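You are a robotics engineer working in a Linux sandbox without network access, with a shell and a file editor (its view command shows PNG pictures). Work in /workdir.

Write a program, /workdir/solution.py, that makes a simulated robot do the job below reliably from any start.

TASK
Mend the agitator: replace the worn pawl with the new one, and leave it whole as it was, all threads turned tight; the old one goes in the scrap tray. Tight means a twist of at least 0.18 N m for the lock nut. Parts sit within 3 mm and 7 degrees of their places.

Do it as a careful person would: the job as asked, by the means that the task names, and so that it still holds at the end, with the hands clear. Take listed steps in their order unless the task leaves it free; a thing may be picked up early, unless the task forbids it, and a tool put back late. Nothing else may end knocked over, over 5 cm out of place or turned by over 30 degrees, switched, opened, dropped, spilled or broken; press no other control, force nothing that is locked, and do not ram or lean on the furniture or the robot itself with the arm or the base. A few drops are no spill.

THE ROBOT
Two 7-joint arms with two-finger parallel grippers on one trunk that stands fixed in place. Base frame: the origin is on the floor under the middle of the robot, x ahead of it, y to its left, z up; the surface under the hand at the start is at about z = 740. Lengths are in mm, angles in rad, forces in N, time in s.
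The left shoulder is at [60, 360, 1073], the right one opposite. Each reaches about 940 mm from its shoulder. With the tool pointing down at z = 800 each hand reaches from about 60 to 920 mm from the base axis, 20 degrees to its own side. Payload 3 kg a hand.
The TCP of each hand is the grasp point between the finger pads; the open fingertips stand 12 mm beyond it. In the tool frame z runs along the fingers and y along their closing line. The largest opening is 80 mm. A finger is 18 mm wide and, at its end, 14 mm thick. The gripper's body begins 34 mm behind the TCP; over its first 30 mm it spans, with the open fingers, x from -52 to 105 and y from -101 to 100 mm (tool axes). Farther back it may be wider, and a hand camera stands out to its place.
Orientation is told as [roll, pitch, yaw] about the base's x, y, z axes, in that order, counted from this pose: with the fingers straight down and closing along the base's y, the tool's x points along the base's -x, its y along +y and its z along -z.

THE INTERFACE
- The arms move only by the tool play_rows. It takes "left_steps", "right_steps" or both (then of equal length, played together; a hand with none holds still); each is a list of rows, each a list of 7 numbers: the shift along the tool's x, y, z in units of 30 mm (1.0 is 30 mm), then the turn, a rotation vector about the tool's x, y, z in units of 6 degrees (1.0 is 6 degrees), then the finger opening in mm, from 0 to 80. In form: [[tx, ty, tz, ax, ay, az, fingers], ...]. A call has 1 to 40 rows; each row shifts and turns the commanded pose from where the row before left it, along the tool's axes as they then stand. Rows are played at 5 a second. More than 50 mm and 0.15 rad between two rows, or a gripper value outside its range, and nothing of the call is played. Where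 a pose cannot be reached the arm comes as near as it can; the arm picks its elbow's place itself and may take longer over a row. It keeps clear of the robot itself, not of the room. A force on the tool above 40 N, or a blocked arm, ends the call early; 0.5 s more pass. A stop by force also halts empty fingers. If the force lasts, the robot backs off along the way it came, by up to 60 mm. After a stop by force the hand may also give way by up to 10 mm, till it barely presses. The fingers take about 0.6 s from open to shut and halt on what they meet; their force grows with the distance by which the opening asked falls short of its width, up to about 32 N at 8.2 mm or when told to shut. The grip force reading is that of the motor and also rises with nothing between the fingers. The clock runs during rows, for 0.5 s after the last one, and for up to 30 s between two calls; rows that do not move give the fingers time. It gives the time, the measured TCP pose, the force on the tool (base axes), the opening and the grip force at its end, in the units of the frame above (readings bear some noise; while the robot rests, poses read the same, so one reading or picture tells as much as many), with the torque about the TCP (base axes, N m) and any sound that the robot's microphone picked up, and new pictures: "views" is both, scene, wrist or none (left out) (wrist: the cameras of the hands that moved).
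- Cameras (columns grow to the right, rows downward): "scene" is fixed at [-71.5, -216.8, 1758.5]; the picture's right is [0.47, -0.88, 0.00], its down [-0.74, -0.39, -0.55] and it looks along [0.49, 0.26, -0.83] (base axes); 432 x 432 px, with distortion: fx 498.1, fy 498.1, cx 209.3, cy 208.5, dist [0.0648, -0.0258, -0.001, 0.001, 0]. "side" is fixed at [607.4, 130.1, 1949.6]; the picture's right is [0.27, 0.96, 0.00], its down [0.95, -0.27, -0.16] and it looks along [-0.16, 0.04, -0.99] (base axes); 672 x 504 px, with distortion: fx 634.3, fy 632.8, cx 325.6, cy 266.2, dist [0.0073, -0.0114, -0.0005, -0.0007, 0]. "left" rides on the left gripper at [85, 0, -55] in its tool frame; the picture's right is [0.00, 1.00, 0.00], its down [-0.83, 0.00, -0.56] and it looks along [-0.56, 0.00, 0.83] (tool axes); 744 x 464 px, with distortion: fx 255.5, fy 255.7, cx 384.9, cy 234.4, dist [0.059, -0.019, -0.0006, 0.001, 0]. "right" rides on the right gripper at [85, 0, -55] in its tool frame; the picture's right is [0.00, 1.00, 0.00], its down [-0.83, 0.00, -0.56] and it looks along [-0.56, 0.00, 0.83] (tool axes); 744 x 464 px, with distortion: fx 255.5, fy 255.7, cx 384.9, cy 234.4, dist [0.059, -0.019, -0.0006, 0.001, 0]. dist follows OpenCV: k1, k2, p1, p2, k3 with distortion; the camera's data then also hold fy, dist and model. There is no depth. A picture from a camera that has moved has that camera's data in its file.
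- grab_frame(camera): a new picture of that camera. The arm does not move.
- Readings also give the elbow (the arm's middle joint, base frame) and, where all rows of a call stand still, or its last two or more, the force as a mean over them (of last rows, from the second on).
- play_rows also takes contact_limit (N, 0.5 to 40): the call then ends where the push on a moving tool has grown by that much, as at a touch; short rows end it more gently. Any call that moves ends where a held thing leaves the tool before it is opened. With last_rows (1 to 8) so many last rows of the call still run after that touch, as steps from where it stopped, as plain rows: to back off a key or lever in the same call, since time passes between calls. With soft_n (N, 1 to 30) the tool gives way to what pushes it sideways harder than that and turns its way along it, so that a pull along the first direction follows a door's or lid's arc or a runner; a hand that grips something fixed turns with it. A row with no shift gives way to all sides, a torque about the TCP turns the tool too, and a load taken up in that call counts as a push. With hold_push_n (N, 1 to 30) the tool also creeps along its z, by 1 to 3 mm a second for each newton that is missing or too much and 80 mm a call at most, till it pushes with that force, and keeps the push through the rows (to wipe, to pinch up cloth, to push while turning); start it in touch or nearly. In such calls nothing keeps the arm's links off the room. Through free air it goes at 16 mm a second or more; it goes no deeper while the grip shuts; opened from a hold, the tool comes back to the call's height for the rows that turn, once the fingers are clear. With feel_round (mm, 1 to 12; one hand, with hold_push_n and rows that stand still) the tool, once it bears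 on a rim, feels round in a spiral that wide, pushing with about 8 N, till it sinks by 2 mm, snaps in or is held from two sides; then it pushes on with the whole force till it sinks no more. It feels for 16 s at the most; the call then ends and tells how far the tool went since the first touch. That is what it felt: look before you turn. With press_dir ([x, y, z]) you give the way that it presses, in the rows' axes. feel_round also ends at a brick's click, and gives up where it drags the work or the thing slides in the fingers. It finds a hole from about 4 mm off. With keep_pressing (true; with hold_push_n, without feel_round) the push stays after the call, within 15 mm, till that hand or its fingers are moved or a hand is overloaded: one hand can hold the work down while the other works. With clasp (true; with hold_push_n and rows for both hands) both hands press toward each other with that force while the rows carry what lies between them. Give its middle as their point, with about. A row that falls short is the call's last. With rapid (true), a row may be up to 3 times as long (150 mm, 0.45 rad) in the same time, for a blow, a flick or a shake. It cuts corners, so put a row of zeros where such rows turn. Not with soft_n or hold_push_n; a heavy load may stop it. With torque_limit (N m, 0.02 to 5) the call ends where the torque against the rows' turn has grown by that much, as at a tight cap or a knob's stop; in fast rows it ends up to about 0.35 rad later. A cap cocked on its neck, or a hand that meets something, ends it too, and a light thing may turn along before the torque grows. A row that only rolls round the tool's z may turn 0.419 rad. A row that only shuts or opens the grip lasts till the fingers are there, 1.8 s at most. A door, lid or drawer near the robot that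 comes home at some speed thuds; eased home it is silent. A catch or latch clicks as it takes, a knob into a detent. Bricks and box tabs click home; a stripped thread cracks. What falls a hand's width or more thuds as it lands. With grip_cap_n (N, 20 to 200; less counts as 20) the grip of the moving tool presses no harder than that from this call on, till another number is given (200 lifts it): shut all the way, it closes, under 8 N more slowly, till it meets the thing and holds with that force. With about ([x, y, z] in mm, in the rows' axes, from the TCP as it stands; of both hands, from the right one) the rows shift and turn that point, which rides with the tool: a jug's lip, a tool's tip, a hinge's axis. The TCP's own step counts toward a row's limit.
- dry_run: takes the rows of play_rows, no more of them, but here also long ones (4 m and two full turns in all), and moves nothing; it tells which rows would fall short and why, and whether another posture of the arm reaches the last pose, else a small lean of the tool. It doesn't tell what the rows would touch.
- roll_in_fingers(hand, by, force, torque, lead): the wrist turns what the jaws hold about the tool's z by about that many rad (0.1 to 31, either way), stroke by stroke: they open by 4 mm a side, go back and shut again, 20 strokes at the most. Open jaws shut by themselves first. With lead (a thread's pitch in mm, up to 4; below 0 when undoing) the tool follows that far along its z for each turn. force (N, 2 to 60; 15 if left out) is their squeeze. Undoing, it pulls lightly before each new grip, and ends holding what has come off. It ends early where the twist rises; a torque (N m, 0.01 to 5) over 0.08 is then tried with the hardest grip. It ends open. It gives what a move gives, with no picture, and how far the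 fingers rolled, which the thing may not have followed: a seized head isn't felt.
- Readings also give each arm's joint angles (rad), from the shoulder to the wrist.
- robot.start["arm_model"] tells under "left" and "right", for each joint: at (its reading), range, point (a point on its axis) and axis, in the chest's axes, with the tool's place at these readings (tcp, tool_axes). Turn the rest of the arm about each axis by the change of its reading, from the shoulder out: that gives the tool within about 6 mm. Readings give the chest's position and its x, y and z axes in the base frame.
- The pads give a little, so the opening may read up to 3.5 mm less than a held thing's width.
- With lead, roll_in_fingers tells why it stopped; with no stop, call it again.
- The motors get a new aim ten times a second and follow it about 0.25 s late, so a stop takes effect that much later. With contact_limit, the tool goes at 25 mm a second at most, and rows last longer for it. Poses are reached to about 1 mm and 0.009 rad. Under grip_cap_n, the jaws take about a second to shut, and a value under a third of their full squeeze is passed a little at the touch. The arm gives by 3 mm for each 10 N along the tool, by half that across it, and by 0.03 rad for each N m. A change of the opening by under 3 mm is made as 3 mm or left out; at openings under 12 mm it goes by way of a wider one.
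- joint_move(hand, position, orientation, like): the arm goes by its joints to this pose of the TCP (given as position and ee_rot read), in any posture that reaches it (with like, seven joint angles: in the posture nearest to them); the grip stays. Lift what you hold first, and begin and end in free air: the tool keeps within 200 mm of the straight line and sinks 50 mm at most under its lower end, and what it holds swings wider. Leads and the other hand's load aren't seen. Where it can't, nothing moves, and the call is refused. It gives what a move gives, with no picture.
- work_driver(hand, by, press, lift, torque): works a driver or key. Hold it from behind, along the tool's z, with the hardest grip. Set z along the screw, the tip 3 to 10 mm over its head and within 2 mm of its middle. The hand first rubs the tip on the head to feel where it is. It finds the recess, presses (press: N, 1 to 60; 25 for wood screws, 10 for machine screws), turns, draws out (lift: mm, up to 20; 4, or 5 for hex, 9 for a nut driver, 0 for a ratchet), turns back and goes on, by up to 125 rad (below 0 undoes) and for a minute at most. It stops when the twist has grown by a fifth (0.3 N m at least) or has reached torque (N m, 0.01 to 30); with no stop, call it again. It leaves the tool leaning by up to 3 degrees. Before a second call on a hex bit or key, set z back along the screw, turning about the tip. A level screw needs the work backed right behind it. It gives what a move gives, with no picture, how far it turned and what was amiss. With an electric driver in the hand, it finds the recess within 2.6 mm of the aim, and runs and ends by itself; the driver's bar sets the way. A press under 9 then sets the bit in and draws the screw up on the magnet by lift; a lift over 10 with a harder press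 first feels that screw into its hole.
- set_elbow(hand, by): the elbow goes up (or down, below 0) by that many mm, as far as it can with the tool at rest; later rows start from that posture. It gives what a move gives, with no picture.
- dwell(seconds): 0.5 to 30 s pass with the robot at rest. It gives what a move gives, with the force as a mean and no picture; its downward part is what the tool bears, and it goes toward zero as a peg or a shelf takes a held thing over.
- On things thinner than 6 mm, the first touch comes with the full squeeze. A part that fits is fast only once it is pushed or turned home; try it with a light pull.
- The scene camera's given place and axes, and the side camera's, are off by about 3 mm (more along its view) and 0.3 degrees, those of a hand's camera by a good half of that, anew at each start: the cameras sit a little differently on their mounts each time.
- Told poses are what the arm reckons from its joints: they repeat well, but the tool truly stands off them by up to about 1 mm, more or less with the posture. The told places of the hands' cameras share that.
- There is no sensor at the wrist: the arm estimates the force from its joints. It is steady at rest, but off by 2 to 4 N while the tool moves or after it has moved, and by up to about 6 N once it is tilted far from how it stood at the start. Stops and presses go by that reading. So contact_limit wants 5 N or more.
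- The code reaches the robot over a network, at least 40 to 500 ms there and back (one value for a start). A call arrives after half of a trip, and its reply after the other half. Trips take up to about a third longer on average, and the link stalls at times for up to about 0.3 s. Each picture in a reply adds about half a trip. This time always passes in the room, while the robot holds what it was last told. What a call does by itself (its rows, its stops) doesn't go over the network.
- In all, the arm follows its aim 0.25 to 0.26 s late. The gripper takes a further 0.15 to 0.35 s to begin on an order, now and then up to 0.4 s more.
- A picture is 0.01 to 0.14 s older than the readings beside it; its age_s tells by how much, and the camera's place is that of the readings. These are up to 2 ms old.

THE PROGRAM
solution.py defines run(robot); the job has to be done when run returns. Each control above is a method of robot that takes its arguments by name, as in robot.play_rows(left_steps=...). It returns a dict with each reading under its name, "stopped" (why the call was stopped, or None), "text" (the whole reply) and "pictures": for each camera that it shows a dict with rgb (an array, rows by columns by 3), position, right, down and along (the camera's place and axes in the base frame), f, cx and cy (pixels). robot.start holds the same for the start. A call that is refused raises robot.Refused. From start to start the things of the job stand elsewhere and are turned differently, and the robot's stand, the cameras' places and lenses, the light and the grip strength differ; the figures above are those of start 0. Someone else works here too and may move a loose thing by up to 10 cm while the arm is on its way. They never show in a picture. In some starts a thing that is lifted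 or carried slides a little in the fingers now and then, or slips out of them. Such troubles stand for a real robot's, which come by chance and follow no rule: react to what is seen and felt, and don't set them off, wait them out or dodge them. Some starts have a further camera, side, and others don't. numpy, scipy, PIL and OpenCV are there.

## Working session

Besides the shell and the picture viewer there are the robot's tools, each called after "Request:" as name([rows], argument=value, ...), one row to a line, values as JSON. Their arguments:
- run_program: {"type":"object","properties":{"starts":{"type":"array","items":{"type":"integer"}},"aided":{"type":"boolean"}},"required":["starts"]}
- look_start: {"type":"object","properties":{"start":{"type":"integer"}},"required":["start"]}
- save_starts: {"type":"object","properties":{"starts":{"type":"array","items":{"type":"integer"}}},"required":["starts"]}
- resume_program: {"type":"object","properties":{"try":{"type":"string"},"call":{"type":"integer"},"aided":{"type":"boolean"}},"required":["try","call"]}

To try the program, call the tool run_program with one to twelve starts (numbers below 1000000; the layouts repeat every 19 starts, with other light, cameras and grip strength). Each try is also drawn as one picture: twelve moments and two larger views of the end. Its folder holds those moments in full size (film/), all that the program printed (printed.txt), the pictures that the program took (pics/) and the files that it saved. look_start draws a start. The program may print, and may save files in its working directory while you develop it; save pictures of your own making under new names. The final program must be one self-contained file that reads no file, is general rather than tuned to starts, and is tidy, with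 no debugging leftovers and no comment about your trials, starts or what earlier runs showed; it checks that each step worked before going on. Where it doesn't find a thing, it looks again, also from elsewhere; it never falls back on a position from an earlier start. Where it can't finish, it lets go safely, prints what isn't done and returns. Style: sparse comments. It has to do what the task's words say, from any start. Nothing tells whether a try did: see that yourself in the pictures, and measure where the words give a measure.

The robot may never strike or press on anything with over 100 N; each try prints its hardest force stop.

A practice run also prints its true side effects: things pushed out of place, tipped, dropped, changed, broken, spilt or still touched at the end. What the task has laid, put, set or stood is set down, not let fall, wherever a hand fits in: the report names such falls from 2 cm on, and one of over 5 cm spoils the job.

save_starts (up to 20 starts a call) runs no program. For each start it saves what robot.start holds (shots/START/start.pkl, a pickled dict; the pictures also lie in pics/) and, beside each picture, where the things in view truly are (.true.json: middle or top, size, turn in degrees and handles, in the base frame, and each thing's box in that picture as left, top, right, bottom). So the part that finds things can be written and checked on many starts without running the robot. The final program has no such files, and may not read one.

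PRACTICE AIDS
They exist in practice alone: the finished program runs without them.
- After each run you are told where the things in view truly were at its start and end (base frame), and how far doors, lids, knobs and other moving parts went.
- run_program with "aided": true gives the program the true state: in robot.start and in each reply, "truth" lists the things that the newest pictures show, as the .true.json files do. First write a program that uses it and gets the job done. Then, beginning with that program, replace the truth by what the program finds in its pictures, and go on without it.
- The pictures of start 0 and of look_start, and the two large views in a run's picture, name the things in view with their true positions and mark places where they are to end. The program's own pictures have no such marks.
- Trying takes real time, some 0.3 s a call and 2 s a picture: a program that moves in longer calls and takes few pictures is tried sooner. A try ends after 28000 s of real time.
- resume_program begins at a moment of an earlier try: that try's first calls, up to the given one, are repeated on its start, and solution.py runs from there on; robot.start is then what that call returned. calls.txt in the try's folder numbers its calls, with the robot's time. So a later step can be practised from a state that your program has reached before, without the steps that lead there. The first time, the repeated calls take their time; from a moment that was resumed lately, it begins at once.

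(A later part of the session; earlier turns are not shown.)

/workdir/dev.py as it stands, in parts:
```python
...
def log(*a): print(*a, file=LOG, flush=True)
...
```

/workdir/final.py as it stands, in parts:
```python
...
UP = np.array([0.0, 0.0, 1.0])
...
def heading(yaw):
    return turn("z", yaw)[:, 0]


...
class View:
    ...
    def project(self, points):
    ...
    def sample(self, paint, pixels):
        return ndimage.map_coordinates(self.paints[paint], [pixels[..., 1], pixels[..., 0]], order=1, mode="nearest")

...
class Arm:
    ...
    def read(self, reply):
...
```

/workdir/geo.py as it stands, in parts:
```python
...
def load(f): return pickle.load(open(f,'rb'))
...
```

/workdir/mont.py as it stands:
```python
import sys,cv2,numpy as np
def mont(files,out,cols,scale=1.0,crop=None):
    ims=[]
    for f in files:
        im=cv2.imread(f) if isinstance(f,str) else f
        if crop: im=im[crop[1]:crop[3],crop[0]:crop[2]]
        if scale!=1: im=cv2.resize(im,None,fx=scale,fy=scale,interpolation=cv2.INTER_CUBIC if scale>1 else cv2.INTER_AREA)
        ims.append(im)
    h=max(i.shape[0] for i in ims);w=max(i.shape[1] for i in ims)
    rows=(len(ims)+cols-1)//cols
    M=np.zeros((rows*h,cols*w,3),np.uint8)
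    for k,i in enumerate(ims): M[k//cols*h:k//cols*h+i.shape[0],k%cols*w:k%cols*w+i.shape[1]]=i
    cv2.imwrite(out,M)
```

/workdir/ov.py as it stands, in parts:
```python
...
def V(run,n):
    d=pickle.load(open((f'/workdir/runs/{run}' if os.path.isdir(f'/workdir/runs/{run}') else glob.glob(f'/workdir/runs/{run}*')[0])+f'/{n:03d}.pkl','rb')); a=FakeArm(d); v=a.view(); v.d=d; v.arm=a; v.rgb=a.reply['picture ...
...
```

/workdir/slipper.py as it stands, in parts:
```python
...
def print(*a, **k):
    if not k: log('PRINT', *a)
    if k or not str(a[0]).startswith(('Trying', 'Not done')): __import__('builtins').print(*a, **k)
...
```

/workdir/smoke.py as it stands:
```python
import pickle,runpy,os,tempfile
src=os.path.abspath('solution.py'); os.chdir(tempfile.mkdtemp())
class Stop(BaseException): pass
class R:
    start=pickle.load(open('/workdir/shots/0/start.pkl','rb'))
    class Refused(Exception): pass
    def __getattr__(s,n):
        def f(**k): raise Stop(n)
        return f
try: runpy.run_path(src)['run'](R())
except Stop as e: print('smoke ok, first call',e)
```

```bash
cd /workdir && ls runs/049_start304/pics/*.png | xargs -n1 basename | tr '\n' ' '; echo; ls runs/049_start305/pics/*.png | xargs -n1 basename | tr '\n' ' '; python3 -c "
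from mont import mont
import glob
fs=sorted(glob.glob('runs/049_start304/pics/*_left.png'))
fs=[f for f in fs if 39<=int(f.split('/')[-1][:3])<=72 or 200<=int(f.split('/')[-1][:3])<=250]
print([f.split('/')[-1] for f in fs])
mont(fs,'m_auger.png',4,0.5)
"
```

```text
000_left.png 000_right.png 000_scene.png 000_side.png 003_left.png 006_left.png 009_left.png 011_left.png 014_left.png 018_left.png 020_left.png 031_left.png 039_left.png 041_left.png 060_left.png 069_left.png 071_left.png 082_left.png 091_left.png 093_left.png 108_left.png 117_left.png 124_right.png 126_right.png 138_right.png 143_right.png 149_left.png 151_left.png 153_left.png 160_right.png 162_right.png 179_right.png 181_right.png 187_left.png 190_left.png 200_left.png 203_left.png 208_left.png 210_left.png 212_left.png 229_left.png 232_left.png 234_left.png 236_left.png 239_left.png 241_left.png 243_left.png 257_left.png 259_left.png 263_left.png 265_left.png 267_left.png 286_left.png 289_left.png 292_left.png 294_left.png 296_left.png 308_left.png 310_left.png 
000_left.png 000_right.png 000_scene.png 000_side.png 003_left.png 006_left.png 009_left.png 011_left.png 014_left.png 018_left.png 020_left.png 033_left.png 041_left.png 043_left.png 062_left.png 069_left.png 071_left.png 080_left.png 089_left.png 091_left.png 100_left.png 109_left.png 116_right.png 118_right.png 128_right.png 133_right.png 139_left.png 141_left.png 143_left.png 150_right.png 152_right.png 165_right.png 167_right.png 174_left.png 176_left.png 189_left.png 191_left.png 196_left.png 198_left.png 200_left.png 216_left.png 218_left.png 222_left.png 224_left.png 226_left.png 251_left.png 253_left.png 256_left.png 258_left.png 260_left.png 275_left.png 277_left.png ['039_left.png', '041_left.png', '060_left.png', '069_left.png', '071_left.png',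 '200_left.png', '203_left.png', '208_left.png', '210_left.png', '212_left.png', '229_left.png', '232_left.png', '234_left.png', '236_left.png', '239_left.png', '241_left.png', '243_left.png']
```

View /workdir/m_auger.png

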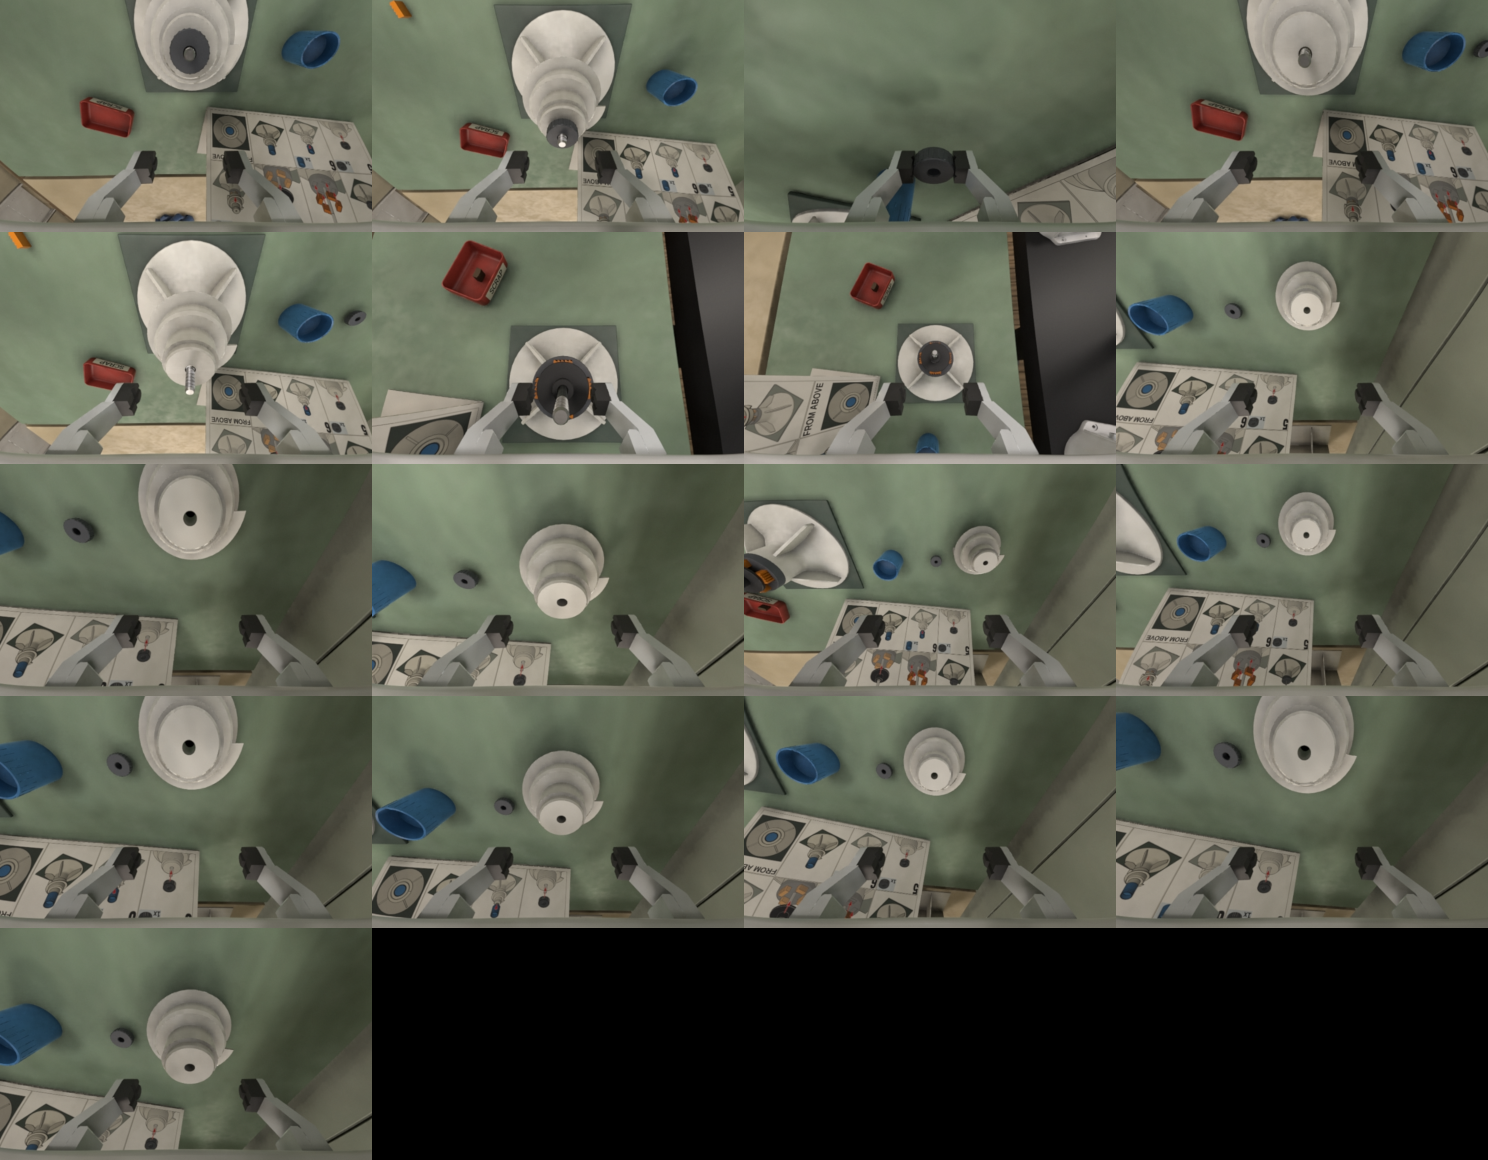

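```bash
cd /workdir && python3 -c "
from mont import mont
import glob
fs=['runs/049_start304/pics/069_left.png','runs/049_start304/pics/071_left.png','runs/049_start305/pics/069_left.png','runs/049_start305/pics/071_left.png','runs/049_start304/pics/208_left.png','runs/049_start304/pics/210_left.png']
mont(fs,'m_auger.png',2,2,(220,0,560,290))
"; cat runs/049_start304/pics/069_left.json | head -50 | tr -d '\n '; cat build.sh; cat dev.py | head -70
```

```text
{"position":[443.7,110.2,1034.5],"right":[-0.0048,1.0,-0.0003],"down":[0.827,0.0042,0.5622],"along":[0.5622,0.0025,-0.827],"f":255.5,"cx":384.9,"cy":234.4,"fy":255.7,"dist":[0.059,-0.019,-0.0006,0.001,0],"model":"radial","age_s":0.019}#!/bin/sh
cd /workdir; cat src/*.py > final.py; cat final.py dev.py $1 > solution.py; python -m py_compile solution.py && wc -l final.py
python smoke.py


# ---- development logging ----
import pickle, traceback, time, os
np.set_printoptions(suppress=True, precision=1, linewidth=220)
LOG = open('log.txt', 'w')
def log(*a): print(*a, file=LOG, flush=True)
TRUTH, COUNT, JOB, NOW = {}, [0], [None], [0]
NAMES = {'cap': 'softener cap', 'lock nut': 'lock nut', 'auger': 'agitator auger', 'retainer': 'pawl retainer', 'worn pawl': 'worn pawl', 'new pawl': 'new pawl', 'scrap tray': 'scrap tray'}
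def extra(r): return ' | '.join(l for l in r['text'].split('\n') if l and not l.startswith(('left_', 'right_', 'chest', 't:', 'left joints', 'right joints', 'head pan', 'taken')))
def note(r):
    for t in r.get('truth') or []:
        if 'centre' not in t or t['name'] == 'ratchet pawl': continue
        k = (t['centre'], t['yaw'], t['tilt'])
        if TRUTH.get(t['name']) != k: log('      truth', t['name'], *k)
        TRUTH[t['name']] = k
class Spy:
    def __init__(s, robot): s.r = robot; s.start = robot.start; s.Refused = robot.Refused; s.n = 0
    def __getattr__(s, name):
        def call(**kw):
            s.n += 1
            r = getattr(s.r, name)(**kw)
            side = kw.get('hand') or ('left' if 'left_steps' in kw else 'right')
            opts = {k: v for k, v in kw.items() if k not in ('left_steps', 'right_steps', 'hand', 'like', 'position', 'orientation', 'press_dir')}
            if name == 'dry_run':
                if 'fall short' in r['text']: log(f'  #{s.n} DRY', r['text'][:160])
            elif f'{side}_position' in r:
                NOW[0] = r['t']; R = Rotation.from_euler('xyz', r[f'{side}_ee_rot']).as_matrix() @ TOOL_DOWN
                log(f'  #{s.n} {r["t"]:.0f}s {side[0]} {name[:4]} {np.array(r[side+"_position"])} y{yaw_of(R):.0f} l{lean_of(R):.0f} w{r[side+"_gripper_width"]} F{np.array(r[side+"_force"])} q{np.array(r[side+"_joint angles"])}', opts or '', extra(r)[:230])
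            if r.get('pictures'): note(r)
            return r
        return call
_look = Arm.look
def look(s):
    v = _look(s); COUNT[0] += 1; pic = dict(s.reply['pictures'][s.side]); pic['png'] = cv2.imencode('.png', pic.pop('rgb'))[1]
    v.number = COUNT[0]
    load = s.load and dict(name=s.load.name, offset=s.load_offset, axes=s.load_axes)
    parts = {p.name: (p.place, p.centre, p.yaw, p.rest) for p in JOB[0].room.parts}
    pickle.dump(dict(pic=pic, side=s.side, p=s.position, R=s.axes, w=s.width, mount=s.mount, table=s.table_colour, truth=dict(TRUTH), load=load, parts=parts, axis=JOB[0].room.axis), open(f'{COUNT[0]:03d}.pkl', 'wb'))
    m = ''
    if s.load and NAMES[s.load.name] in TRUTH:
        t = TRUTH[NAMES[s.load.name]]; m = f'inhand err {s.axes.T @ (np.array(t[0]) - s.position) - s.load_offset} tilt {t[2]}'
    log(f'    pic {COUNT[0]}', m)
    return v
Arm.look = look
_fit = fit_outline
LAST = [None]
def fit_outline(*a, **k):
    LAST[0] = _fit(*a, **k); return LAST[0]
def wrapm(cls, name, show):
    f = getattr(cls, name)
    def g(s, *a, **k):
        t = time.process_time()
        try: r = f(s, *a, **k)
        except Exception as e:
            log('!!', name, type(e).__name__, e); raise
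        m = show(s, a, r)
        if m is not None: log(f'* {name}', m, f'({time.process_time()-t:.1f}cpu)')
        return r
    setattr(cls, name, g)
def versus(p):
    t = TRUTH.get(NAMES[p.name])
    return f'{p.name} {p.place} {p.centre} yaw {p.yaw:.0f}' + (f' ERR {p.centre - t[0]} {wrap(p.yaw - t[1]):.0f}' if t and p.centre is not None else '')
def tilt(p): return np.degrees(np.arccos(p.rest[2, 2]))
def versus(p):
    t = TRUTH.get(NAMES[p.name])
    return f'{p.name} {p.place} {p.centre} yaw {p.yaw:.0f} tilt {tilt(p):.0f}' + (f' ERR {p.centre - t[0]} {wrap(p.yaw - t[1]):.0f} ttilt {t[2]}' if t and p.centre is not None else '')
wrapm(Job, 'measure', lambda s, a, r: f'pics {[getattr(v,"number",0) for v in a[1]]} match {LAST[0][1]:.2f} ' + versus(a[0]))
wrapm(Job, 'find_teeth', lambda s, a, r: f'{s.new.examined} pic {a[0].number} ' + versus(s.new))
wrapm(Job, 'shows_socket', lambda s, a, r: f'{r} pic {a[0].number} ' + versus(s.cap))
```

View /workdir/m_auger.png

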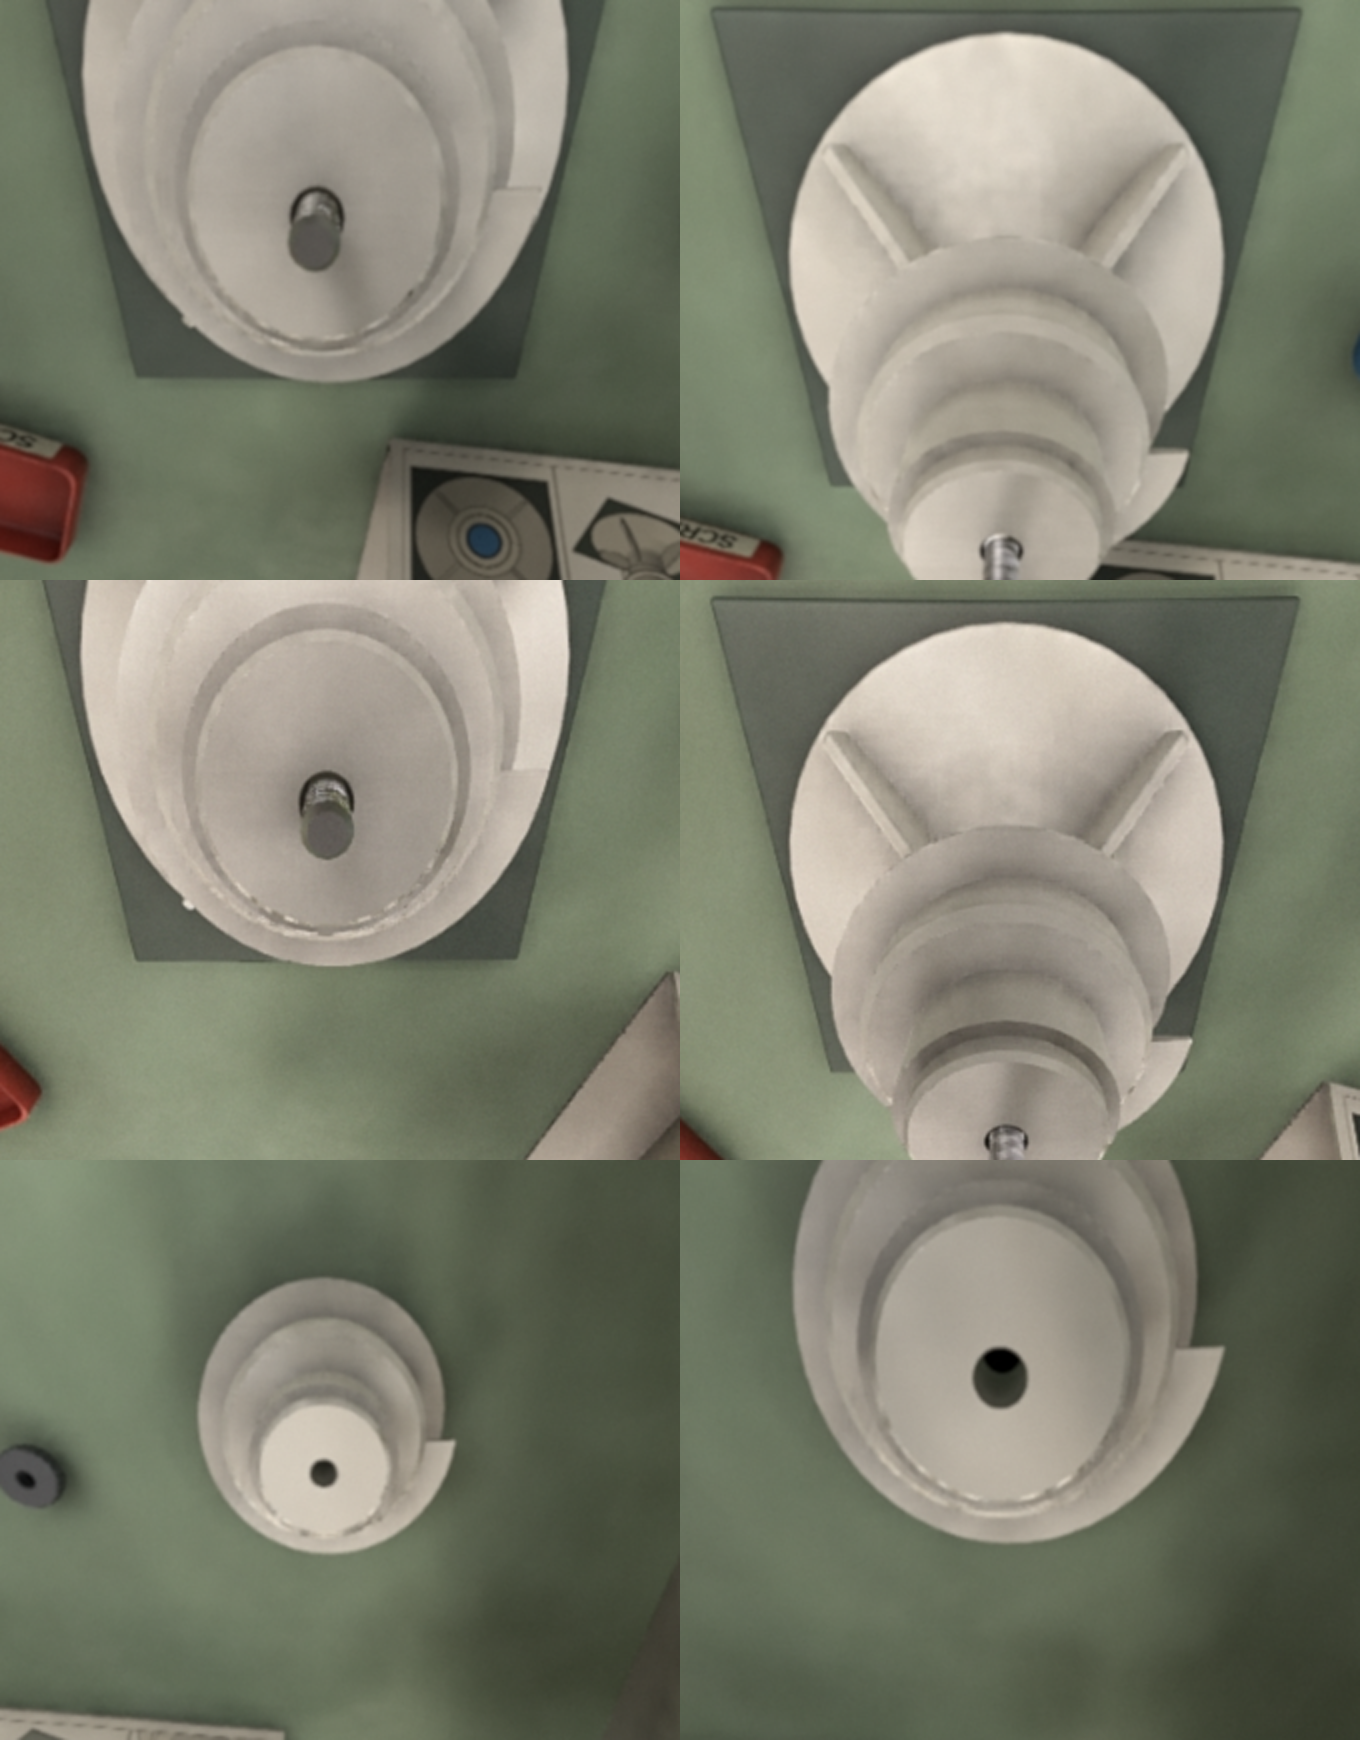

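```bash
cd /workdir && sed -n 70,140p dev.py; cat slipper.py | head -60; cat plan.py | head -30; python3 - <<'E'
import glob,re
out=[]
for f in sorted(glob.glob('runs/0[34]*/log.txt')):
    t=open(f).read()
    m=re.findall(r'truth agitator auger \[(.*?)\] (\S+) (\S+)',t)
    if not m: continue
    z=float(m[-1][0].split(',')[-1]); yaw=float(m[-1][1])
    if abs(z-883)>3: continue
    sl='auger slipped' in t
    out.append((f.split('/')[1],yaw,sl))
print(len(out))
print('no slip, off>3:',[(a,y) for a,y,s in out if not s and abs(y+90)>3])
print('slip:',[(a[:3]+a[9:],y) for a,y,s in out if s])
E
```

```text
wrapm(Job, 'shows_socket', lambda s, a, r: f'{r} pic {a[0].number} ' + versus(s.cap))
wrapm(Job, 'examine', lambda s, a, r: f'{a[0].examined} tumbled {a[0].tumbled} pic {COUNT[0]} ' + versus(a[0]))
wrapm(Job, 'inspect', lambda s, a, r: f'{r} {a[0].arm.side} yaw {a[0].yaw:.0f} lean {a[0].lean} ' + versus(a[0].part))
wrapm(Job, 'close_on', lambda s, a, r: f'{r} {a[0].arm.load_offset}')
wrapm(Job, 'in_tray', lambda s, a, r: f'{r} pic {COUNT[0]}')
for n in ('survey', 'find_worn', 'scrap_worn', 'fit_new', 'take_off', 'put_back', 'withdraw', 'search', 'relocate', 'nudge', 'put_on_table', 'insert', 'recover', 'miss', 'lay_in_tray', 'press_cap', 'screw_on'):
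    wrapm(Job, n, lambda s, a, r: f'DONE {r if isinstance(r, (bool, np.bool_)) else ""} {[x.name for x in a if isinstance(x, Part)]} t={NOW[0]}')
wrapm(Job, 'travel', lambda s, a, r: None)
wrapm(Arm, 'swing', lambda s, a, r: None if r else f'REFUSED {a[0]}')
_track = Part.track
def track(s, *a):
    old = s.centre; _track(s, *a)
    if s.centre is not old and (old is None or apart(old, s.centre) > 6): log('* track', versus(s))
Part.track = track
_init = Job.__init__
def init(s, robot):
    JOB[0] = s; note(robot.start); _init(s, robot); log('mounts', s.left.mount, s.right.mount, s.left.calibrated, s.right.calibrated)
Job.__init__ = init
_run = run
def run(robot):
    try: _run(Spy(robot))
    except Exception:
        log(traceback.format_exc()); print('CRASH', traceback.format_exc()[-400:])
_safe = Hands.is_safe
def is_safe(s, arm, corners, leeway):
    t = time.process_time(); r = _safe(s, arm, corners, leeway)
    if arm.load:
        pts = np.array([p + a @ arm.load_offset for p, a in corners]) - s.room.axis
        post, good = arm.postures(corners), arm.chain.solve(*corners[-1])[0]
        rad = np.hypot(pts[:, 0], pts[:, 1])
        log(f'~ route {arm.load.name} {r} hazard {s.hazard(arm, corners):.0f} n {len(corners)} top {pts[:,2].max():.0f} skirt {((rad < 112) & (rad > 40)).sum()} mid {pts[len(pts)//2].round()} off {0 if good is None else np.abs(post[-1]-good).max():.1f}/{leeway} fore {min(s.forearm_room(arm,q) for q in post):.0f} cpu {time.process_time()-t:.1f}')
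    return r
Hands.is_safe = is_safe


RNG, SLIPPED = [None], {}
_hold = Hands.hold
def hold(s, arm, part):
    _hold(s, arm, part)
    rng = RNG[0]; arm.held_at, arm.held_from = NOW[0], arm.position.copy()
    arm.slip_in = rng.uniform(1, 11) if rng.random() < CHANCE.get(part.name, 0) * 0.5 ** SLIPPED.get(part.name, 0) else None
Hands.hold = hold
_play = Arm.play
def play(s, rows, **o):
    if s.load and s.slip_in is not None and not o and any(any(r[:6]) for r in rows):
        k = max(0, int((s.slip_in - (NOW[0] - s.held_at)) / 0.2))
        risen = s.position[2] - s.held_from[2] + sum((s.axes @ r[:3])[2] * 30 for r in rows[:k])
        if k < len(rows) and (risen > 12 or apart(s.position, s.held_from) > 30):
            part, s.load, s.slip_in = s.load, None, None
            SLIPPED[part.name] = SLIPPED.get(part.name, 0) + 1
            s.opening = min(80.0, s.load_width + 10)
            _play(s, rows[:k] + [r[:6] + [s.opening] for r in (rows[k:] + [s.still()] * 4)[:4]][:40 - k])
            part.centre = s.position + s.axes @ s.load_offset
            s.resync()
            log(f'TOSS {part.name} h={(part.centre - JOB[0].room.axis).round()} t={NOW[0]:.0f}')
            raise Dropped(s, part)
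    return _play(s, rows, **o)
Arm.play = play
_take = Job.take
def take(s, part, grips):
    grip = _take(s, part, grips); t = TRUTH.get(NAMES[part.name])
    if part.name in SLIPPED and t: log(f'TAKEN {part.name} ttilt {t[2]} yawerr {wrap(part.yaw - t[1]):.0f} t={NOW[0]:.0f}')
    return grip
Job.take = take
def print(*a, **k):
    if not k: log('PRINT', *a)
    if k or not str(a[0]).startswith(('Trying', 'Not done')): __import__('builtins').print(*a, **k)
_run2 = run
def run(robot):
    RNG[0] = np.random.default_rng(int(abs(robot.start['left_position'][0] * 1000 + robot.start['right_position'][1] * 10)) + SEED)
    _run2(robot)
CHANCE={'cap':.4,'lock nut':.4,'auger':.4,'retainer':.4,'worn pawl':.5,'new pawl':.5}; SEED=5
113
no slip, off>3: [('033_start71', -165.0), ('035_start94', -72.0), ('039_start112', -83.0), ('039_start113', -94.0), ('040_start33252', -94.0), ('040_start58904', -84.0), ('040_start95008', -84.0), ('041_start767', -80.0), ('041_start778', -112.0), ('045_start231', -94.0), ('045_start232', -85.0), ('048_start270', -79.0)]
slip: [('03379', -102.0), ('03596', -90.0), ('03611', 64.0), ('03613', 167.0), ('03618', 127.0), ('0368', -95.0), ('037107', -91.0), ('037108', 66.0), ('03711', 68.0), ('041770', 145.0), ('044223', -94.0), ('048281', -90.0)]
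```

```bash
cd /workdir && for r in 033_start71 035_start94 039_start112 040_start58904 041_start767 041_start778 045_start232 048_start270; do echo "== $r"; grep -E "truth agitator auger|\* put_back|\* take_off|slipped|roll" runs/$r/log.txt | sed -E 's/ q\[[^]]*\]//; s/ F\[[^]]*\]//' | awk '/take_off DONE.*retainer/{f=1} f' | cut -c1-130 | tail -9; done
```

```text
== 033_start71
* take_off DONE  ['retainer'] t=328.2 (0.8cpu)
* put_back DONE  ['retainer'] t=527.4 (0.5cpu)
      truth agitator auger [560.0, 111.0, 883.0] -165.0 0
* put_back DONE  ['auger'] t=565.6 (0.5cpu)
  #269 657s l roll [560.  110.4 947.3] y109 l-0 w44.4 {'by': 25, 'force': 20, 'lead': 1.25, 'torque': 0.3} fingers rolled: 20.071 
  #270 720s l roll [560.3 110.3 943.9] y108 l0 w44.4 {'by': 25, 'force': 20, 'lead': 1.25, 'torque': 0.3} fingers rolled: 15.708 |
  #271 754s l roll [560.5 110.7 943.1] y-146 l-0 w43.8 {'by': 25, 'force': 20, 'lead': 1.25, 'torque': 0.3} fingers rolled: 1.937 
* put_back DONE  ['lock nut'] t=760.2 (0.7cpu)
* put_back DONE  ['cap'] t=794.2 (0.4cpu)
== 035_start94
* take_off DONE  ['retainer'] t=332.3 (0.4cpu)
* put_back DONE  ['retainer'] t=494.4 (0.4cpu)
      truth agitator auger [659.0, 110.0, 883.0] -72.0 0
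* put_back DONE  ['auger'] t=539.7 (0.5cpu)
  #246 630s l roll [659.5 109.8 946.7] y120 l0 w45.5 {'by': 25, 'force': 20, 'lead': 1.25, 'torque': 0.3} fingers rolled: 19.897 |
  #247 692s l roll [659.8 109.8 944.4] y119 l1 w44.2 {'by': 25, 'force': 20, 'lead': 1.25, 'torque': 0.3} fingers rolled: 15.708 |
  #248 727s l roll [659.8 110.  943.9] y-155 l-0 w43.9 {'by': 25, 'force': 20, 'lead': 1.25, 'torque': 0.3} fingers rolled: 2.356 
* put_back DONE  ['lock nut'] t=733.1 (0.6cpu)
* put_back DONE  ['cap'] t=767.3 (0.5cpu)
== 039_start112
      truth agitator auger [510.0, 161.0, 883.0] -83.0 0
* put_back DONE  ['auger'] t=525.2 (0.5cpu)
  #248 617s l roll [509.5 160.5 946.4] y149 l0 w45.4 {'by': 25, 'force': 20, 'lead': 1.25, 'torque': 0.3} fingers rolled: 19.373 |
  #249 682s l roll [510.1 160.4 943.6] y149 l0 w45.2 {'by': 25, 'force': 20, 'lead': 1.25, 'torque': 0.3} fingers rolled: 15.708 |
  #250 719s l roll [509.9 160.6 943.4] y-45 l-0 w45.2 {'by': 25, 'force': 20, 'lead': 1.25, 'torque': 0.3} fingers rolled: 3.211 |
      truth agitator auger [509.0, 161.0, 883.0] -83.0 0
* put_back DONE  ['lock nut'] t=724.7 (0.8cpu)
      truth agitator auger [510.0, 161.0, 883.0] -83.0 0
* put_back DONE  ['cap'] t=767.0 (0.5cpu)
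== 040_start58904
* put_back DONE  ['retainer'] t=523.9 (0.4cpu)
      truth agitator auger [609.0, 210.0, 883.0] -89.0 0
* put_back DONE  ['auger'] t=566.5 (0.5cpu)
  #264 658s l roll [610.1 210.  947.2] y149 l-0 w44.8 {'by': 25, 'force': 20, 'lead': 1.25, 'torque': 0.3} fingers rolled: 19.373 
  #265 722s l roll [610.4 209.9 943.4] y149 l0 w45.2 {'by': 25, 'force': 20, 'lead': 1.25, 'torque': 0.3} fingers rolled: 15.708 |
  #266 750s l roll [610.4 210.3 942.2] y179 l-0 w44.2 {'by': 25, 'force': 20, 'lead': 1.25, 'torque': 0.3} fingers rolled: 2.827 |
      truth agitator auger [610.0, 211.0, 883.0] -84.0 0
* put_back DONE  ['lock nut'] t=756.4 (0.7cpu)
* put_back DONE  ['cap'] t=798.3 (0.5cpu)
== 041_start767
* take_off DONE  ['retainer'] t=343.7 (0.6cpu)
* put_back DONE  ['retainer'] t=553.5 (0.5cpu)
      truth agitator auger [660.0, 310.0, 883.0] -80.0 0
* put_back DONE  ['auger'] t=606.3 (0.5cpu)
  #260 702s l roll [659.9 310.1 946.6] y129 l-1 w44.3 {'by': 25, 'force': 20, 'lead': 1.25, 'torque': 0.3} fingers rolled: 19.722 
  #261 765s l roll [660.  310.1 943.6] y129 l-1 w44.3 {'by': 25, 'force': 20, 'lead': 1.25, 'torque': 0.3} fingers rolled: 15.708 
  #262 802s l roll [659.7 309.9 943.4] y-148 l0 w43.7 {'by': 25, 'force': 20, 'lead': 1.25, 'torque': 0.3} fingers rolled: 2.356 |
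* put_back DONE  ['lock nut'] t=808.9 (0.8cpu)
* put_back DONE  ['cap'] t=848.0 (0.5cpu)
== 041_start778
* put_back DONE  ['retainer'] t=509.7 (0.5cpu)
      truth agitator auger [661.0, 111.0, 883.0] -90.0 0
* put_back DONE  ['auger'] t=553.2 (0.5cpu)
  #244 652s l roll [660.4 111.2 945.5] y120 l0 w44.5 {'by': 25, 'force': 20, 'lead': 1.25, 'torque': 0.3} fingers rolled: 19.897 |
  #245 715s l roll [660.2 111.1 941.2] y119 l0 w44.5 {'by': 25, 'force': 20, 'lead': 1.25, 'torque': 0.3} fingers rolled: 15.708 |
  #246 742s l roll [659.8 111.  940.9] y-166 l0 w44.5 {'by': 25, 'force': 20, 'lead': 1.25, 'torque': 0.3} fingers rolled: 2.723 |
      truth agitator auger [661.0, 111.0, 883.0] -112.0 0
* put_back DONE  ['lock nut'] t=748.5 (0.8cpu)
* put_back DONE  ['cap'] t=785.8 (0.6cpu)
== 045_start232
* put_back DONE  ['retainer'] t=618.8 (1.0cpu)
      truth agitator auger [610.0, 210.0, 883.0] -85.0 0
* put_back DONE  ['auger'] t=664.7 (1.1cpu)
  #276 762s l roll [609.9 210.5 946.8] y150 l0 w45.5 {'by': 25, 'force': 20, 'lead': 1.25, 'torque': 0.3} fingers rolled: 19.373 |
  #277 825s l roll [610.2 210.5 944. ] y149 l-1 w44.2 {'by': 25, 'force': 20, 'lead': 1.25, 'torque': 0.3} fingers rolled: 15.708 
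  #278 860s l roll [610.  210.7 943.5] y-43 l0 w44.2 {'by': 25, 'force': 20, 'lead': 1.25, 'torque': 0.3} fingers rolled: 3.211 | 
      truth agitator auger [609.0, 210.0, 883.0] -85.0 0
* put_back DONE  ['lock nut'] t=866.8 (1.4cpu)
* put_back DONE  ['cap'] t=905.6 (0.9cpu)
== 048_start270
* put_back DONE  ['retainer'] t=526.4 (0.8cpu)
      truth agitator auger [680.0, 572.0, 786.0] -90.0 0
      truth agitator auger [610.0, 210.0, 883.0] -79.0 0
* put_back DONE  ['auger'] t=867.6 (8.2cpu)
  #423 963s l roll [610.3 210.  946.8] y149 l0 w45.2 {'by': 25, 'force': 20, 'lead': 1.25, 'torque': 0.3} fingers rolled: 19.373 |
  #424 1027s l roll [609.8 210.3 943.5] y149 l1 w45.6 {'by': 25, 'force': 20, 'lead': 1.25, 'torque': 0.3} fingers rolled: 15.708 
  #425 1055s l roll [610.1 210.2 942.5] y180 l0 w44.2 {'by': 25, 'force': 20, 'lead': 1.25, 'torque': 0.3} fingers rolled: 2.827 |
* put_back DONE  ['lock nut'] t=1060.6 (1.3cpu)
* put_back DONE  ['cap'] t=1097.1 (0.8cpu)
```

```bash
cd /workdir && for r in 039_start112 041_start767 045_start232 048_start270; do echo "== $r"; grep -E "truth agitator auger|inspect.*auger|DONE.*auger|nudge|Dropped|\* track auger" runs/$r/log.txt | cut -c1-140 | tail -14; done
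```

```text
== 039_start112
      truth agitator auger [510.0, 160.0, 883.0] -90.0 0
* inspect True left yaw 0 lean 0 auger seat [509.8 160.9 883. ] yaw 0 tilt 0 ERR [-0.2  0.9  0. ] 90 ttilt 0 (0.2cpu)
      truth agitator auger [449.0, 629.0, 822.0] -87.0 0
* take_off DONE  ['auger'] t=294.5 (0.6cpu)
      truth agitator auger [450.0, 629.0, 786.0] -87.0 0
* inspect True left yaw 0 lean 0 auger table [449.5 629.3 785.8] yaw 0 tilt 0 ERR [-0.5  0.3 -0.2] 87 ttilt 0 (0.3cpu)
      truth agitator auger [510.0, 161.0, 883.0] -83.0 0
* put_back DONE  ['auger'] t=525.2 (0.5cpu)
      truth agitator auger [509.0, 161.0, 883.0] -83.0 0
      truth agitator auger [510.0, 161.0, 883.0] -83.0 0
== 041_start767
      truth agitator auger [660.0, 310.0, 883.0] -90.0 0
* inspect True left yaw 0 lean 0 auger seat [660.3 309.9 883. ] yaw 0 tilt 0 ERR [ 0.3 -0.1  0. ] 90 ttilt 0 (0.2cpu)
      truth agitator auger [599.0, 689.0, 821.0] -82.0 0
* take_off DONE  ['auger'] t=308.0 (0.4cpu)
      truth agitator auger [600.0, 690.0, 786.0] -83.0 0
* inspect True left yaw -0 lean 0 auger table [600.2 689.7 786. ] yaw -0 tilt 0 ERR [ 0.2 -0.3 -0. ] 83 ttilt 0 (0.3cpu)
      truth agitator auger [660.0, 310.0, 883.0] -80.0 0
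* put_back DONE  ['auger'] t=606.3 (0.5cpu)
== 045_start232
      truth agitator auger [610.0, 210.0, 883.0] -90.0 0
* inspect True left yaw 0 lean 0 auger seat [610.  210.8 883. ] yaw 0 tilt 0 ERR [0.  0.8 0. ] 90 ttilt 0 (0.2cpu)
      truth agitator auger [599.0, 600.0, 824.0] -85.0 0
* take_off DONE  ['auger'] t=304.5 (0.8cpu)
      truth agitator auger [600.0, 600.0, 786.0] -85.0 0
!! travel Dropped the new pawl slipped out of the fingers
!! put_on_table Dropped the new pawl slipped out of the fingers
!! relocate Dropped the new pawl slipped out of the fingers
!! fit_new Dropped the new pawl slipped out of the fingers
* inspect True left yaw 0 lean 0 auger table [599.9 600.6 785.5] yaw 0 tilt 0 ERR [-0.1  0.6 -0.5] 85 ttilt 0 (0.4cpu)
      truth agitator auger [610.0, 210.0, 883.0] -85.0 0
* put_back DONE  ['auger'] t=664.7 (1.1cpu)
      truth agitator auger [609.0, 210.0, 883.0] -85.0 0
== 048_start270
* inspect True left yaw 0 lean 0 auger seat [610.3 209.7 883. ] yaw 0 tilt 0 ERR [ -69.7 -362.3   97. ] 90 ttilt 0 (0.3cpu)
* miss DONE  ['auger'] t=765.9 (0.0cpu)
* inspect True left yaw 0 lean 0 auger seat [610.3 209.7 883. ] yaw 0 tilt 0 ERR [ -69.7 -362.3   97. ] 90 ttilt 0 (0.2cpu)
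* miss DONE  ['auger'] t=778.1 (0.0cpu)
* track auger table [682.8 566.2 784.7] yaw 340 tilt 120 ERR [ 2.8 -5.8 -1.3] 70 ttilt 0
* search DONE True ['auger'] t=792.2 (0.4cpu)
* miss DONE  ['auger'] t=806.5 (0.0cpu)
* track auger table [676.8 567.5 784.7] yaw 250 tilt 120 ERR [-3.2 -4.5 -1.3] -20 ttilt 0
* search DONE True ['auger'] t=819.8 (0.3cpu)
* track auger table [687.2 565.6 784.7] yaw 310 tilt 120 ERR [ 7.2 -6.4 -1.3] 40 ttilt 0
* track auger table [683.2 572.6 786. ] yaw 310 tilt 0 ERR [3.2 0.6 0. ] 40 ttilt 0
* inspect True left yaw -11 lean 0 auger table [680.1 572.1 786.5] yaw 319 tilt 0 ERR [0.1 0.1 0.5] 49 ttilt 0 (0.2cpu)
      truth agitator auger [610.0, 210.0, 883.0] -79.0 0
* put_back DONE  ['auger'] t=867.6 (8.2cpu)
```

```bash
cd /workdir && awk '/put_back DONE.*retainer/{f=1} f' runs/048_start270/log.txt | grep -E "^\*|^!!" | cut -c1-150 | head -24; awk '/put_back DONE.*retainer/{f=1} f' runs/048_start270/log.txt | grep -E "pic " | head -4
```

```text
* put_back DONE  ['retainer'] t=526.4 (0.8cpu)
* measure pics [44, 45] match 0.00 auger table [600.6 600.5 786. ] yaw -0 tilt 0 ERR [-79.4  28.5   0. ] 90 ttilt 0 (0.0cpu)
* miss DONE  ['auger'] t=541.1 (0.0cpu)
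* inspect False left yaw -0 lean 0 auger lost [600.6 600.5 786. ] yaw -0 tilt 0 ERR [-79.4  28.5   0. ] 90 ttilt 0 (0.3cpu)
* search DONE False ['auger'] t=629.1 (1.7cpu)
* search DONE False ['auger'] t=722.3 (2.1cpu)
* track auger table [684.  562.6 784.7] yaw 340 tilt 120 ERR [ 4.  -9.4 -1.3] 70 ttilt 0
* track auger table [683.4 551.9 802.3] yaw 280 tilt 41 ERR [  3.4 -20.1  16.3] 10 ttilt 0
* measure pics [72, 73] match 0.87 auger seat [611.2 209.3 882.1] yaw 0 tilt 0 ERR [ -68.8 -362.7   96.1] 90 ttilt 0 (0.0cpu)
* inspect True left yaw 0 lean 0 auger seat [610.3 209.7 883. ] yaw 0 tilt 0 ERR [ -69.7 -362.3   97. ] 90 ttilt 0 (0.3cpu)
* close_on False [-5.7  0.   9.7] (0.0cpu)
* miss DONE  ['auger'] t=765.9 (0.0cpu)
* measure pics [74, 75] match 0.87 auger seat [611.1 209.6 882.1] yaw 0 tilt 0 ERR [ -68.9 -362.4   96.1] 90 ttilt 0 (0.0cpu)
* inspect True left yaw 0 lean 0 auger seat [610.3 209.7 883. ] yaw 0 tilt 0 ERR [ -69.7 -362.3   97. ] 90 ttilt 0 (0.2cpu)
* close_on False [-5.7  0.   9.7] (0.0cpu)
* miss DONE  ['auger'] t=778.1 (0.0cpu)
* track auger table [682.8 566.2 784.7] yaw 340 tilt 120 ERR [ 2.8 -5.8 -1.3] 70 ttilt 0
* search DONE True ['auger'] t=792.2 (0.4cpu)
* miss DONE  ['auger'] t=806.5 (0.0cpu)
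* examine False tumbled True pic 81 auger lost [682.8 566.2 784.7] yaw 340 tilt 120 ERR [ 2.8 -5.8 -1.3] 70 ttilt 0 (0.6cpu)
* track auger table [676.8 567.5 784.7] yaw 250 tilt 120 ERR [-3.2 -4.5 -1.3] -20 ttilt 0
* search DONE True ['auger'] t=819.8 (0.3cpu)
* track auger table [687.2 565.6 784.7] yaw 310 tilt 120 ERR [ 7.2 -6.4 -1.3] 40 ttilt 0
* track auger table [683.2 572.6 786. ] yaw 310 tilt 0 ERR [3.2 0.6 0. ] 40 ttilt 0
    pic 43 
    pic 44 
    pic 45 
    pic 46 
```

```bash
cd /workdir && python3 -c "
import pickle,cv2
from mont import mont
ims=[cv2.imdecode(pickle.load(open(f'runs/048_start270/{i:03d}.pkl','rb'))['pic']['png'],1)[...,::-1].copy() for i in (43,44,45,46,47,48)]
mont(ims,'m_auger.png',3,0.6)
"; cat ov.py | head -40; ls *.py
```

```text
import pickle,os,glob,sys
exec(open('/workdir/final.py').read())
from mont import mont
np.set_printoptions(precision=2,suppress=True,linewidth=200)
class FakeArm(Arm):
    def __init__(s,d):
        s.side=d['side']; s.position=d['p']; s.axes=d['R']; s.width=d['w']; s.mount=d['mount']; s.table_colour=d['table']; s.calibrated=True; s.load=None
        pic=dict(d['pic']); pic['rgb']=cv2.imdecode(pic['png'],1); s.reply={'pictures':{s.side:pic}}
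def V(run,n):
    d=pickle.load(open((f'/workdir/runs/{run}' if os.path.isdir(f'/workdir/runs/{run}') else glob.glob(f'/workdir/runs/{run}*')[0])+f'/{n:03d}.pkl','rb')); a=FakeArm(d); v=a.view(); v.d=d; v.arm=a; v.rgb=a.reply['pictures'][a.side]['rgb']; return v
class R0: start=pickle.load(open('/workdir/shots/0/start.pkl','rb'))
def job(v):
    j=Job(R0); j.room.axis=v.d['axis']
    for p in j.room.parts: p.place,p.centre,p.yaw,p.rest=v.d['parts'][p.name]
    return j
def draw(v,bodies,half=60,s=3,c=None,gamma=.7):
    im=v.rgb[:,:,::-1].copy(); im=(255*(im/255)**gamma).astype(np.uint8)
    im=cv2.resize(im,None,fx=s,fy=s,interpolation=cv2.INTER_CUBIC)
    for b in bodies: cv2.polylines(im,[(((v.silhouette(b)+.5)*s-.5)*8).round().astype(np.int32)],True,(255,0,255),1,cv2.LINE_AA,3)
    u,w=(v.project(np.concatenate(bodies).mean(0) if c is None else c)*s).astype(int); im=cv2.copyMakeBorder(im,half*s,half*s,half*s,half*s,0)
    return im[w:w+2*half*s,u:u+2*half*s]
def sheet(run,ns,out='v/a.png',cols=3,scale=.6):
    ims=[]
    for n in ns:
        im=V(run,n).rgb[:,:,::-1].copy(); cv2.putText(im,str(n),(6,26),0,.9,(0,255,255),2); ims.append(im)
    mont(ims,out,cols,scale)
def replay(run, n, start=None):
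    """Job with the room as after picture n."""
    if start is not None: R0.start=pickle.load(open(f'/workdir/shots/{start}/start.pkl','rb'))
    v=V(run,n); j=job(v)
    for k in range(1,n+1):
        w=V(run,k)
        for p in j.room.parts: p.place,p.centre,p.yaw,p.rest=w.d['parts'][p.name]
        if w.d['axis'] is None:
            for p in j.room.parts: p.place,p.centre,p.yaw,p.rest=V(run,8).d['parts'][p.name]
        w.hide(j.room.axis + rings((112, 14), (58, 150), (20, SHAFT_TOP - TABLE))); j.room.mark(w)
    for a in j.arms: j.room.mark(a.first_view)
    return j
def roommap(j,out='v/a.png'):
    im=np.dstack([j.room.bare*255,j.room.explained*128,(j.room.from_tall<0)*255]).astype(np.uint8)[::-1,::-1]
aided.py
aided2.py
arm0.py
armchk.py
armchk2.py
body.py
campath.py
cap.py
capflip.py
capsheet.py
carry.py
cases.py
col.py
cover.py
dbg0.py
dev.py
drops.py
e1.py
e10.py
e11.py
e12.py
e13.py
e14.py
e15.py
e16.py
e17.py
e18.py
e19.py
e2.py
e20.py
e21.py
e22.py
e23.py
e24.py
e25.py
e26.py
e27.py
e28.py
e29.py
e3.py
e30.py
e31.py
e32.py
e4.py
e5.py
e6.py
e7.py
e8.py
e9.py
ease.py
ed.py
edge.py
exam.py
final.py
final_042.py
final_046.py
final_049.py
final_prev.py
geo.py
layouts.py
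legs.py
lib0.py
mapchk.py
mont.py
moved.py
moves.py
nom.py
ov.py
padcal.py
plan.py
slipper.py
slips.py
smoke.py
solution.py
swl.py
t.py
t1.py
t2.py
t3.py
t4.py
t5.py
t6.py
teeth2.py
toss.py
toss0.py
tossum.py
vt.py
vt2.py
vt3.py
vw.py
```

View /workdir/m_auger.png

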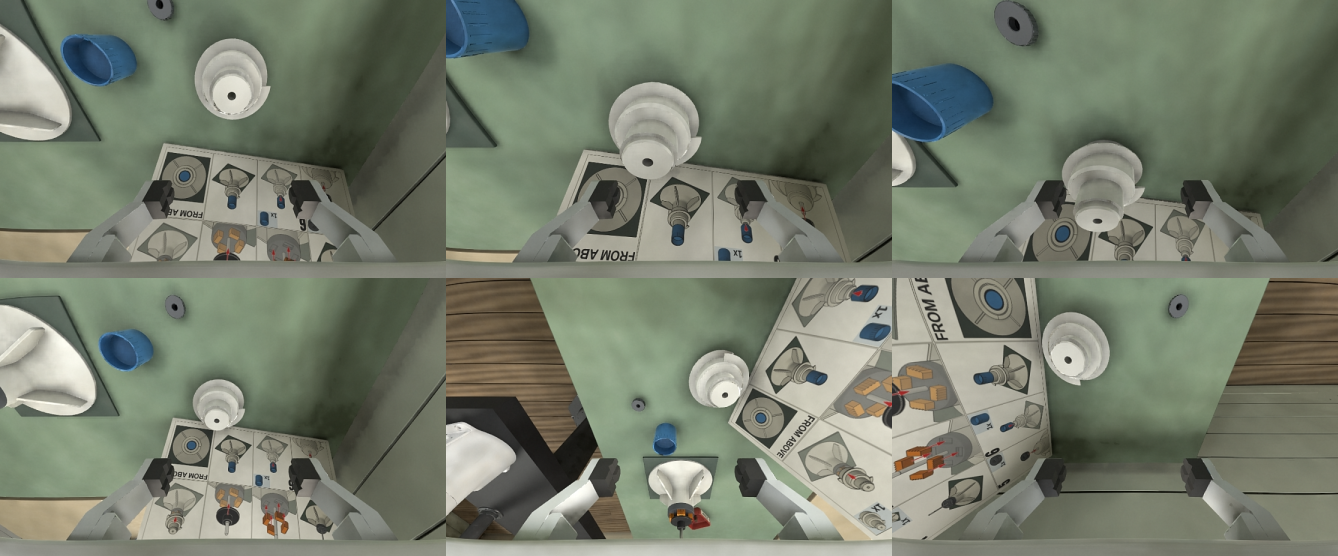

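```bash
cd /workdir && cat > tab0.py <<'E'
from ov import *
import re
# collect pictures in which the auger is upright and its true pose is known
cases=[]
for f in sorted(glob.glob('runs/0[34]*/log.txt')):
    run=f.split('/')[1]
    if run[:3]<'033': continue
    t=open(f).read()
    for m in re.finditer(r'\* measure pics \[([\d, ]+)\] match (\S+) auger (seat|table) .* tilt 0 ERR .* ttilt 0 ',t):
        cases.append((run,[int(x) for x in m.group(1).split(',')],m.group(3),float(m.group(2))))
print(len(cases), sum(c[2]=='seat' for c in cases))
pickle.dump(cases,open('tabcases.pkl','wb'))
vs=[]
for run,ns,place,match in cases[::9]:
    for n in ns:
        v=V(run,n); c,y,tl=v.d['truth']['agitator auger']
        if place=='table' and match>.5 and abs(y+90)<1: vs.append((v,np.array(c),y))
print(len(vs))
best=[]
for z in np.arange(-10,30,2.):
  for a in np.arange(84,97,1.):
    r=np.arange(40,62,1.)
    s=np.zeros(len(r))
    for v,c,y in vs:
        pts=[c+r[:,None]*heading(a+d)+z*UP for d in (-1.5,1.5)]
        on,off=v.sample('light',v.project(pts)); s+=on-off
    s/=len(vs); best.append((np.sort(s)[-4:].sum(),z,a,s))
best.sort(key=lambda b:-b[0])
for b in best[:6]: print(round(b[0],2),b[1],b[2],b[3].round(1))
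E
python3 tab0.py
```

```text
273 145
28
2.29 2.0 90.0 [ 0.   0.  -0.   0.   0.2  0.4  0.4  0.5  0.6  0.6  0.6  0.6  0.6  0.6  0.6  0.5  0.4  0.1  0.  -0.  -0.  -0. ]
2.24 4.0 91.0 [ 0.   0.   0.   0.1  0.3  0.4  0.5  0.5  0.6  0.6  0.6  0.6  0.6  0.5  0.5  0.4  0.2  0.  -0.  -0.  -0.  -0. ]
2.02 0.0 90.0 [ 0.   0.   0.   0.   0.1  0.2  0.3  0.4  0.4  0.5  0.5  0.5  0.5  0.5  0.5  0.5  0.4  0.3  0.1  0.  -0.  -0. ]
1.99 4.0 90.0 [ 0.   0.   0.   0.1  0.3  0.4  0.5  0.5  0.5  0.5  0.5  0.5  0.5  0.5  0.4  0.3  0.1  0.  -0.  -0.  -0.  -0. ]
1.99 2.0 91.0 [ 0.  -0.  -0.   0.   0.1  0.3  0.3  0.4  0.5  0.5  0.5  0.5  0.5  0.5  0.5  0.5  0.3  0.1  0.  -0.  -0.  -0. ]
1.91 6.0 91.0 [ 0.   0.   0.   0.2  0.4  0.4  0.5  0.5  0.5  0.5  0.5  0.5  0.4  0.4  0.3  0.2  0.  -0.  -0.  -0.  -0.  -0. ]
```

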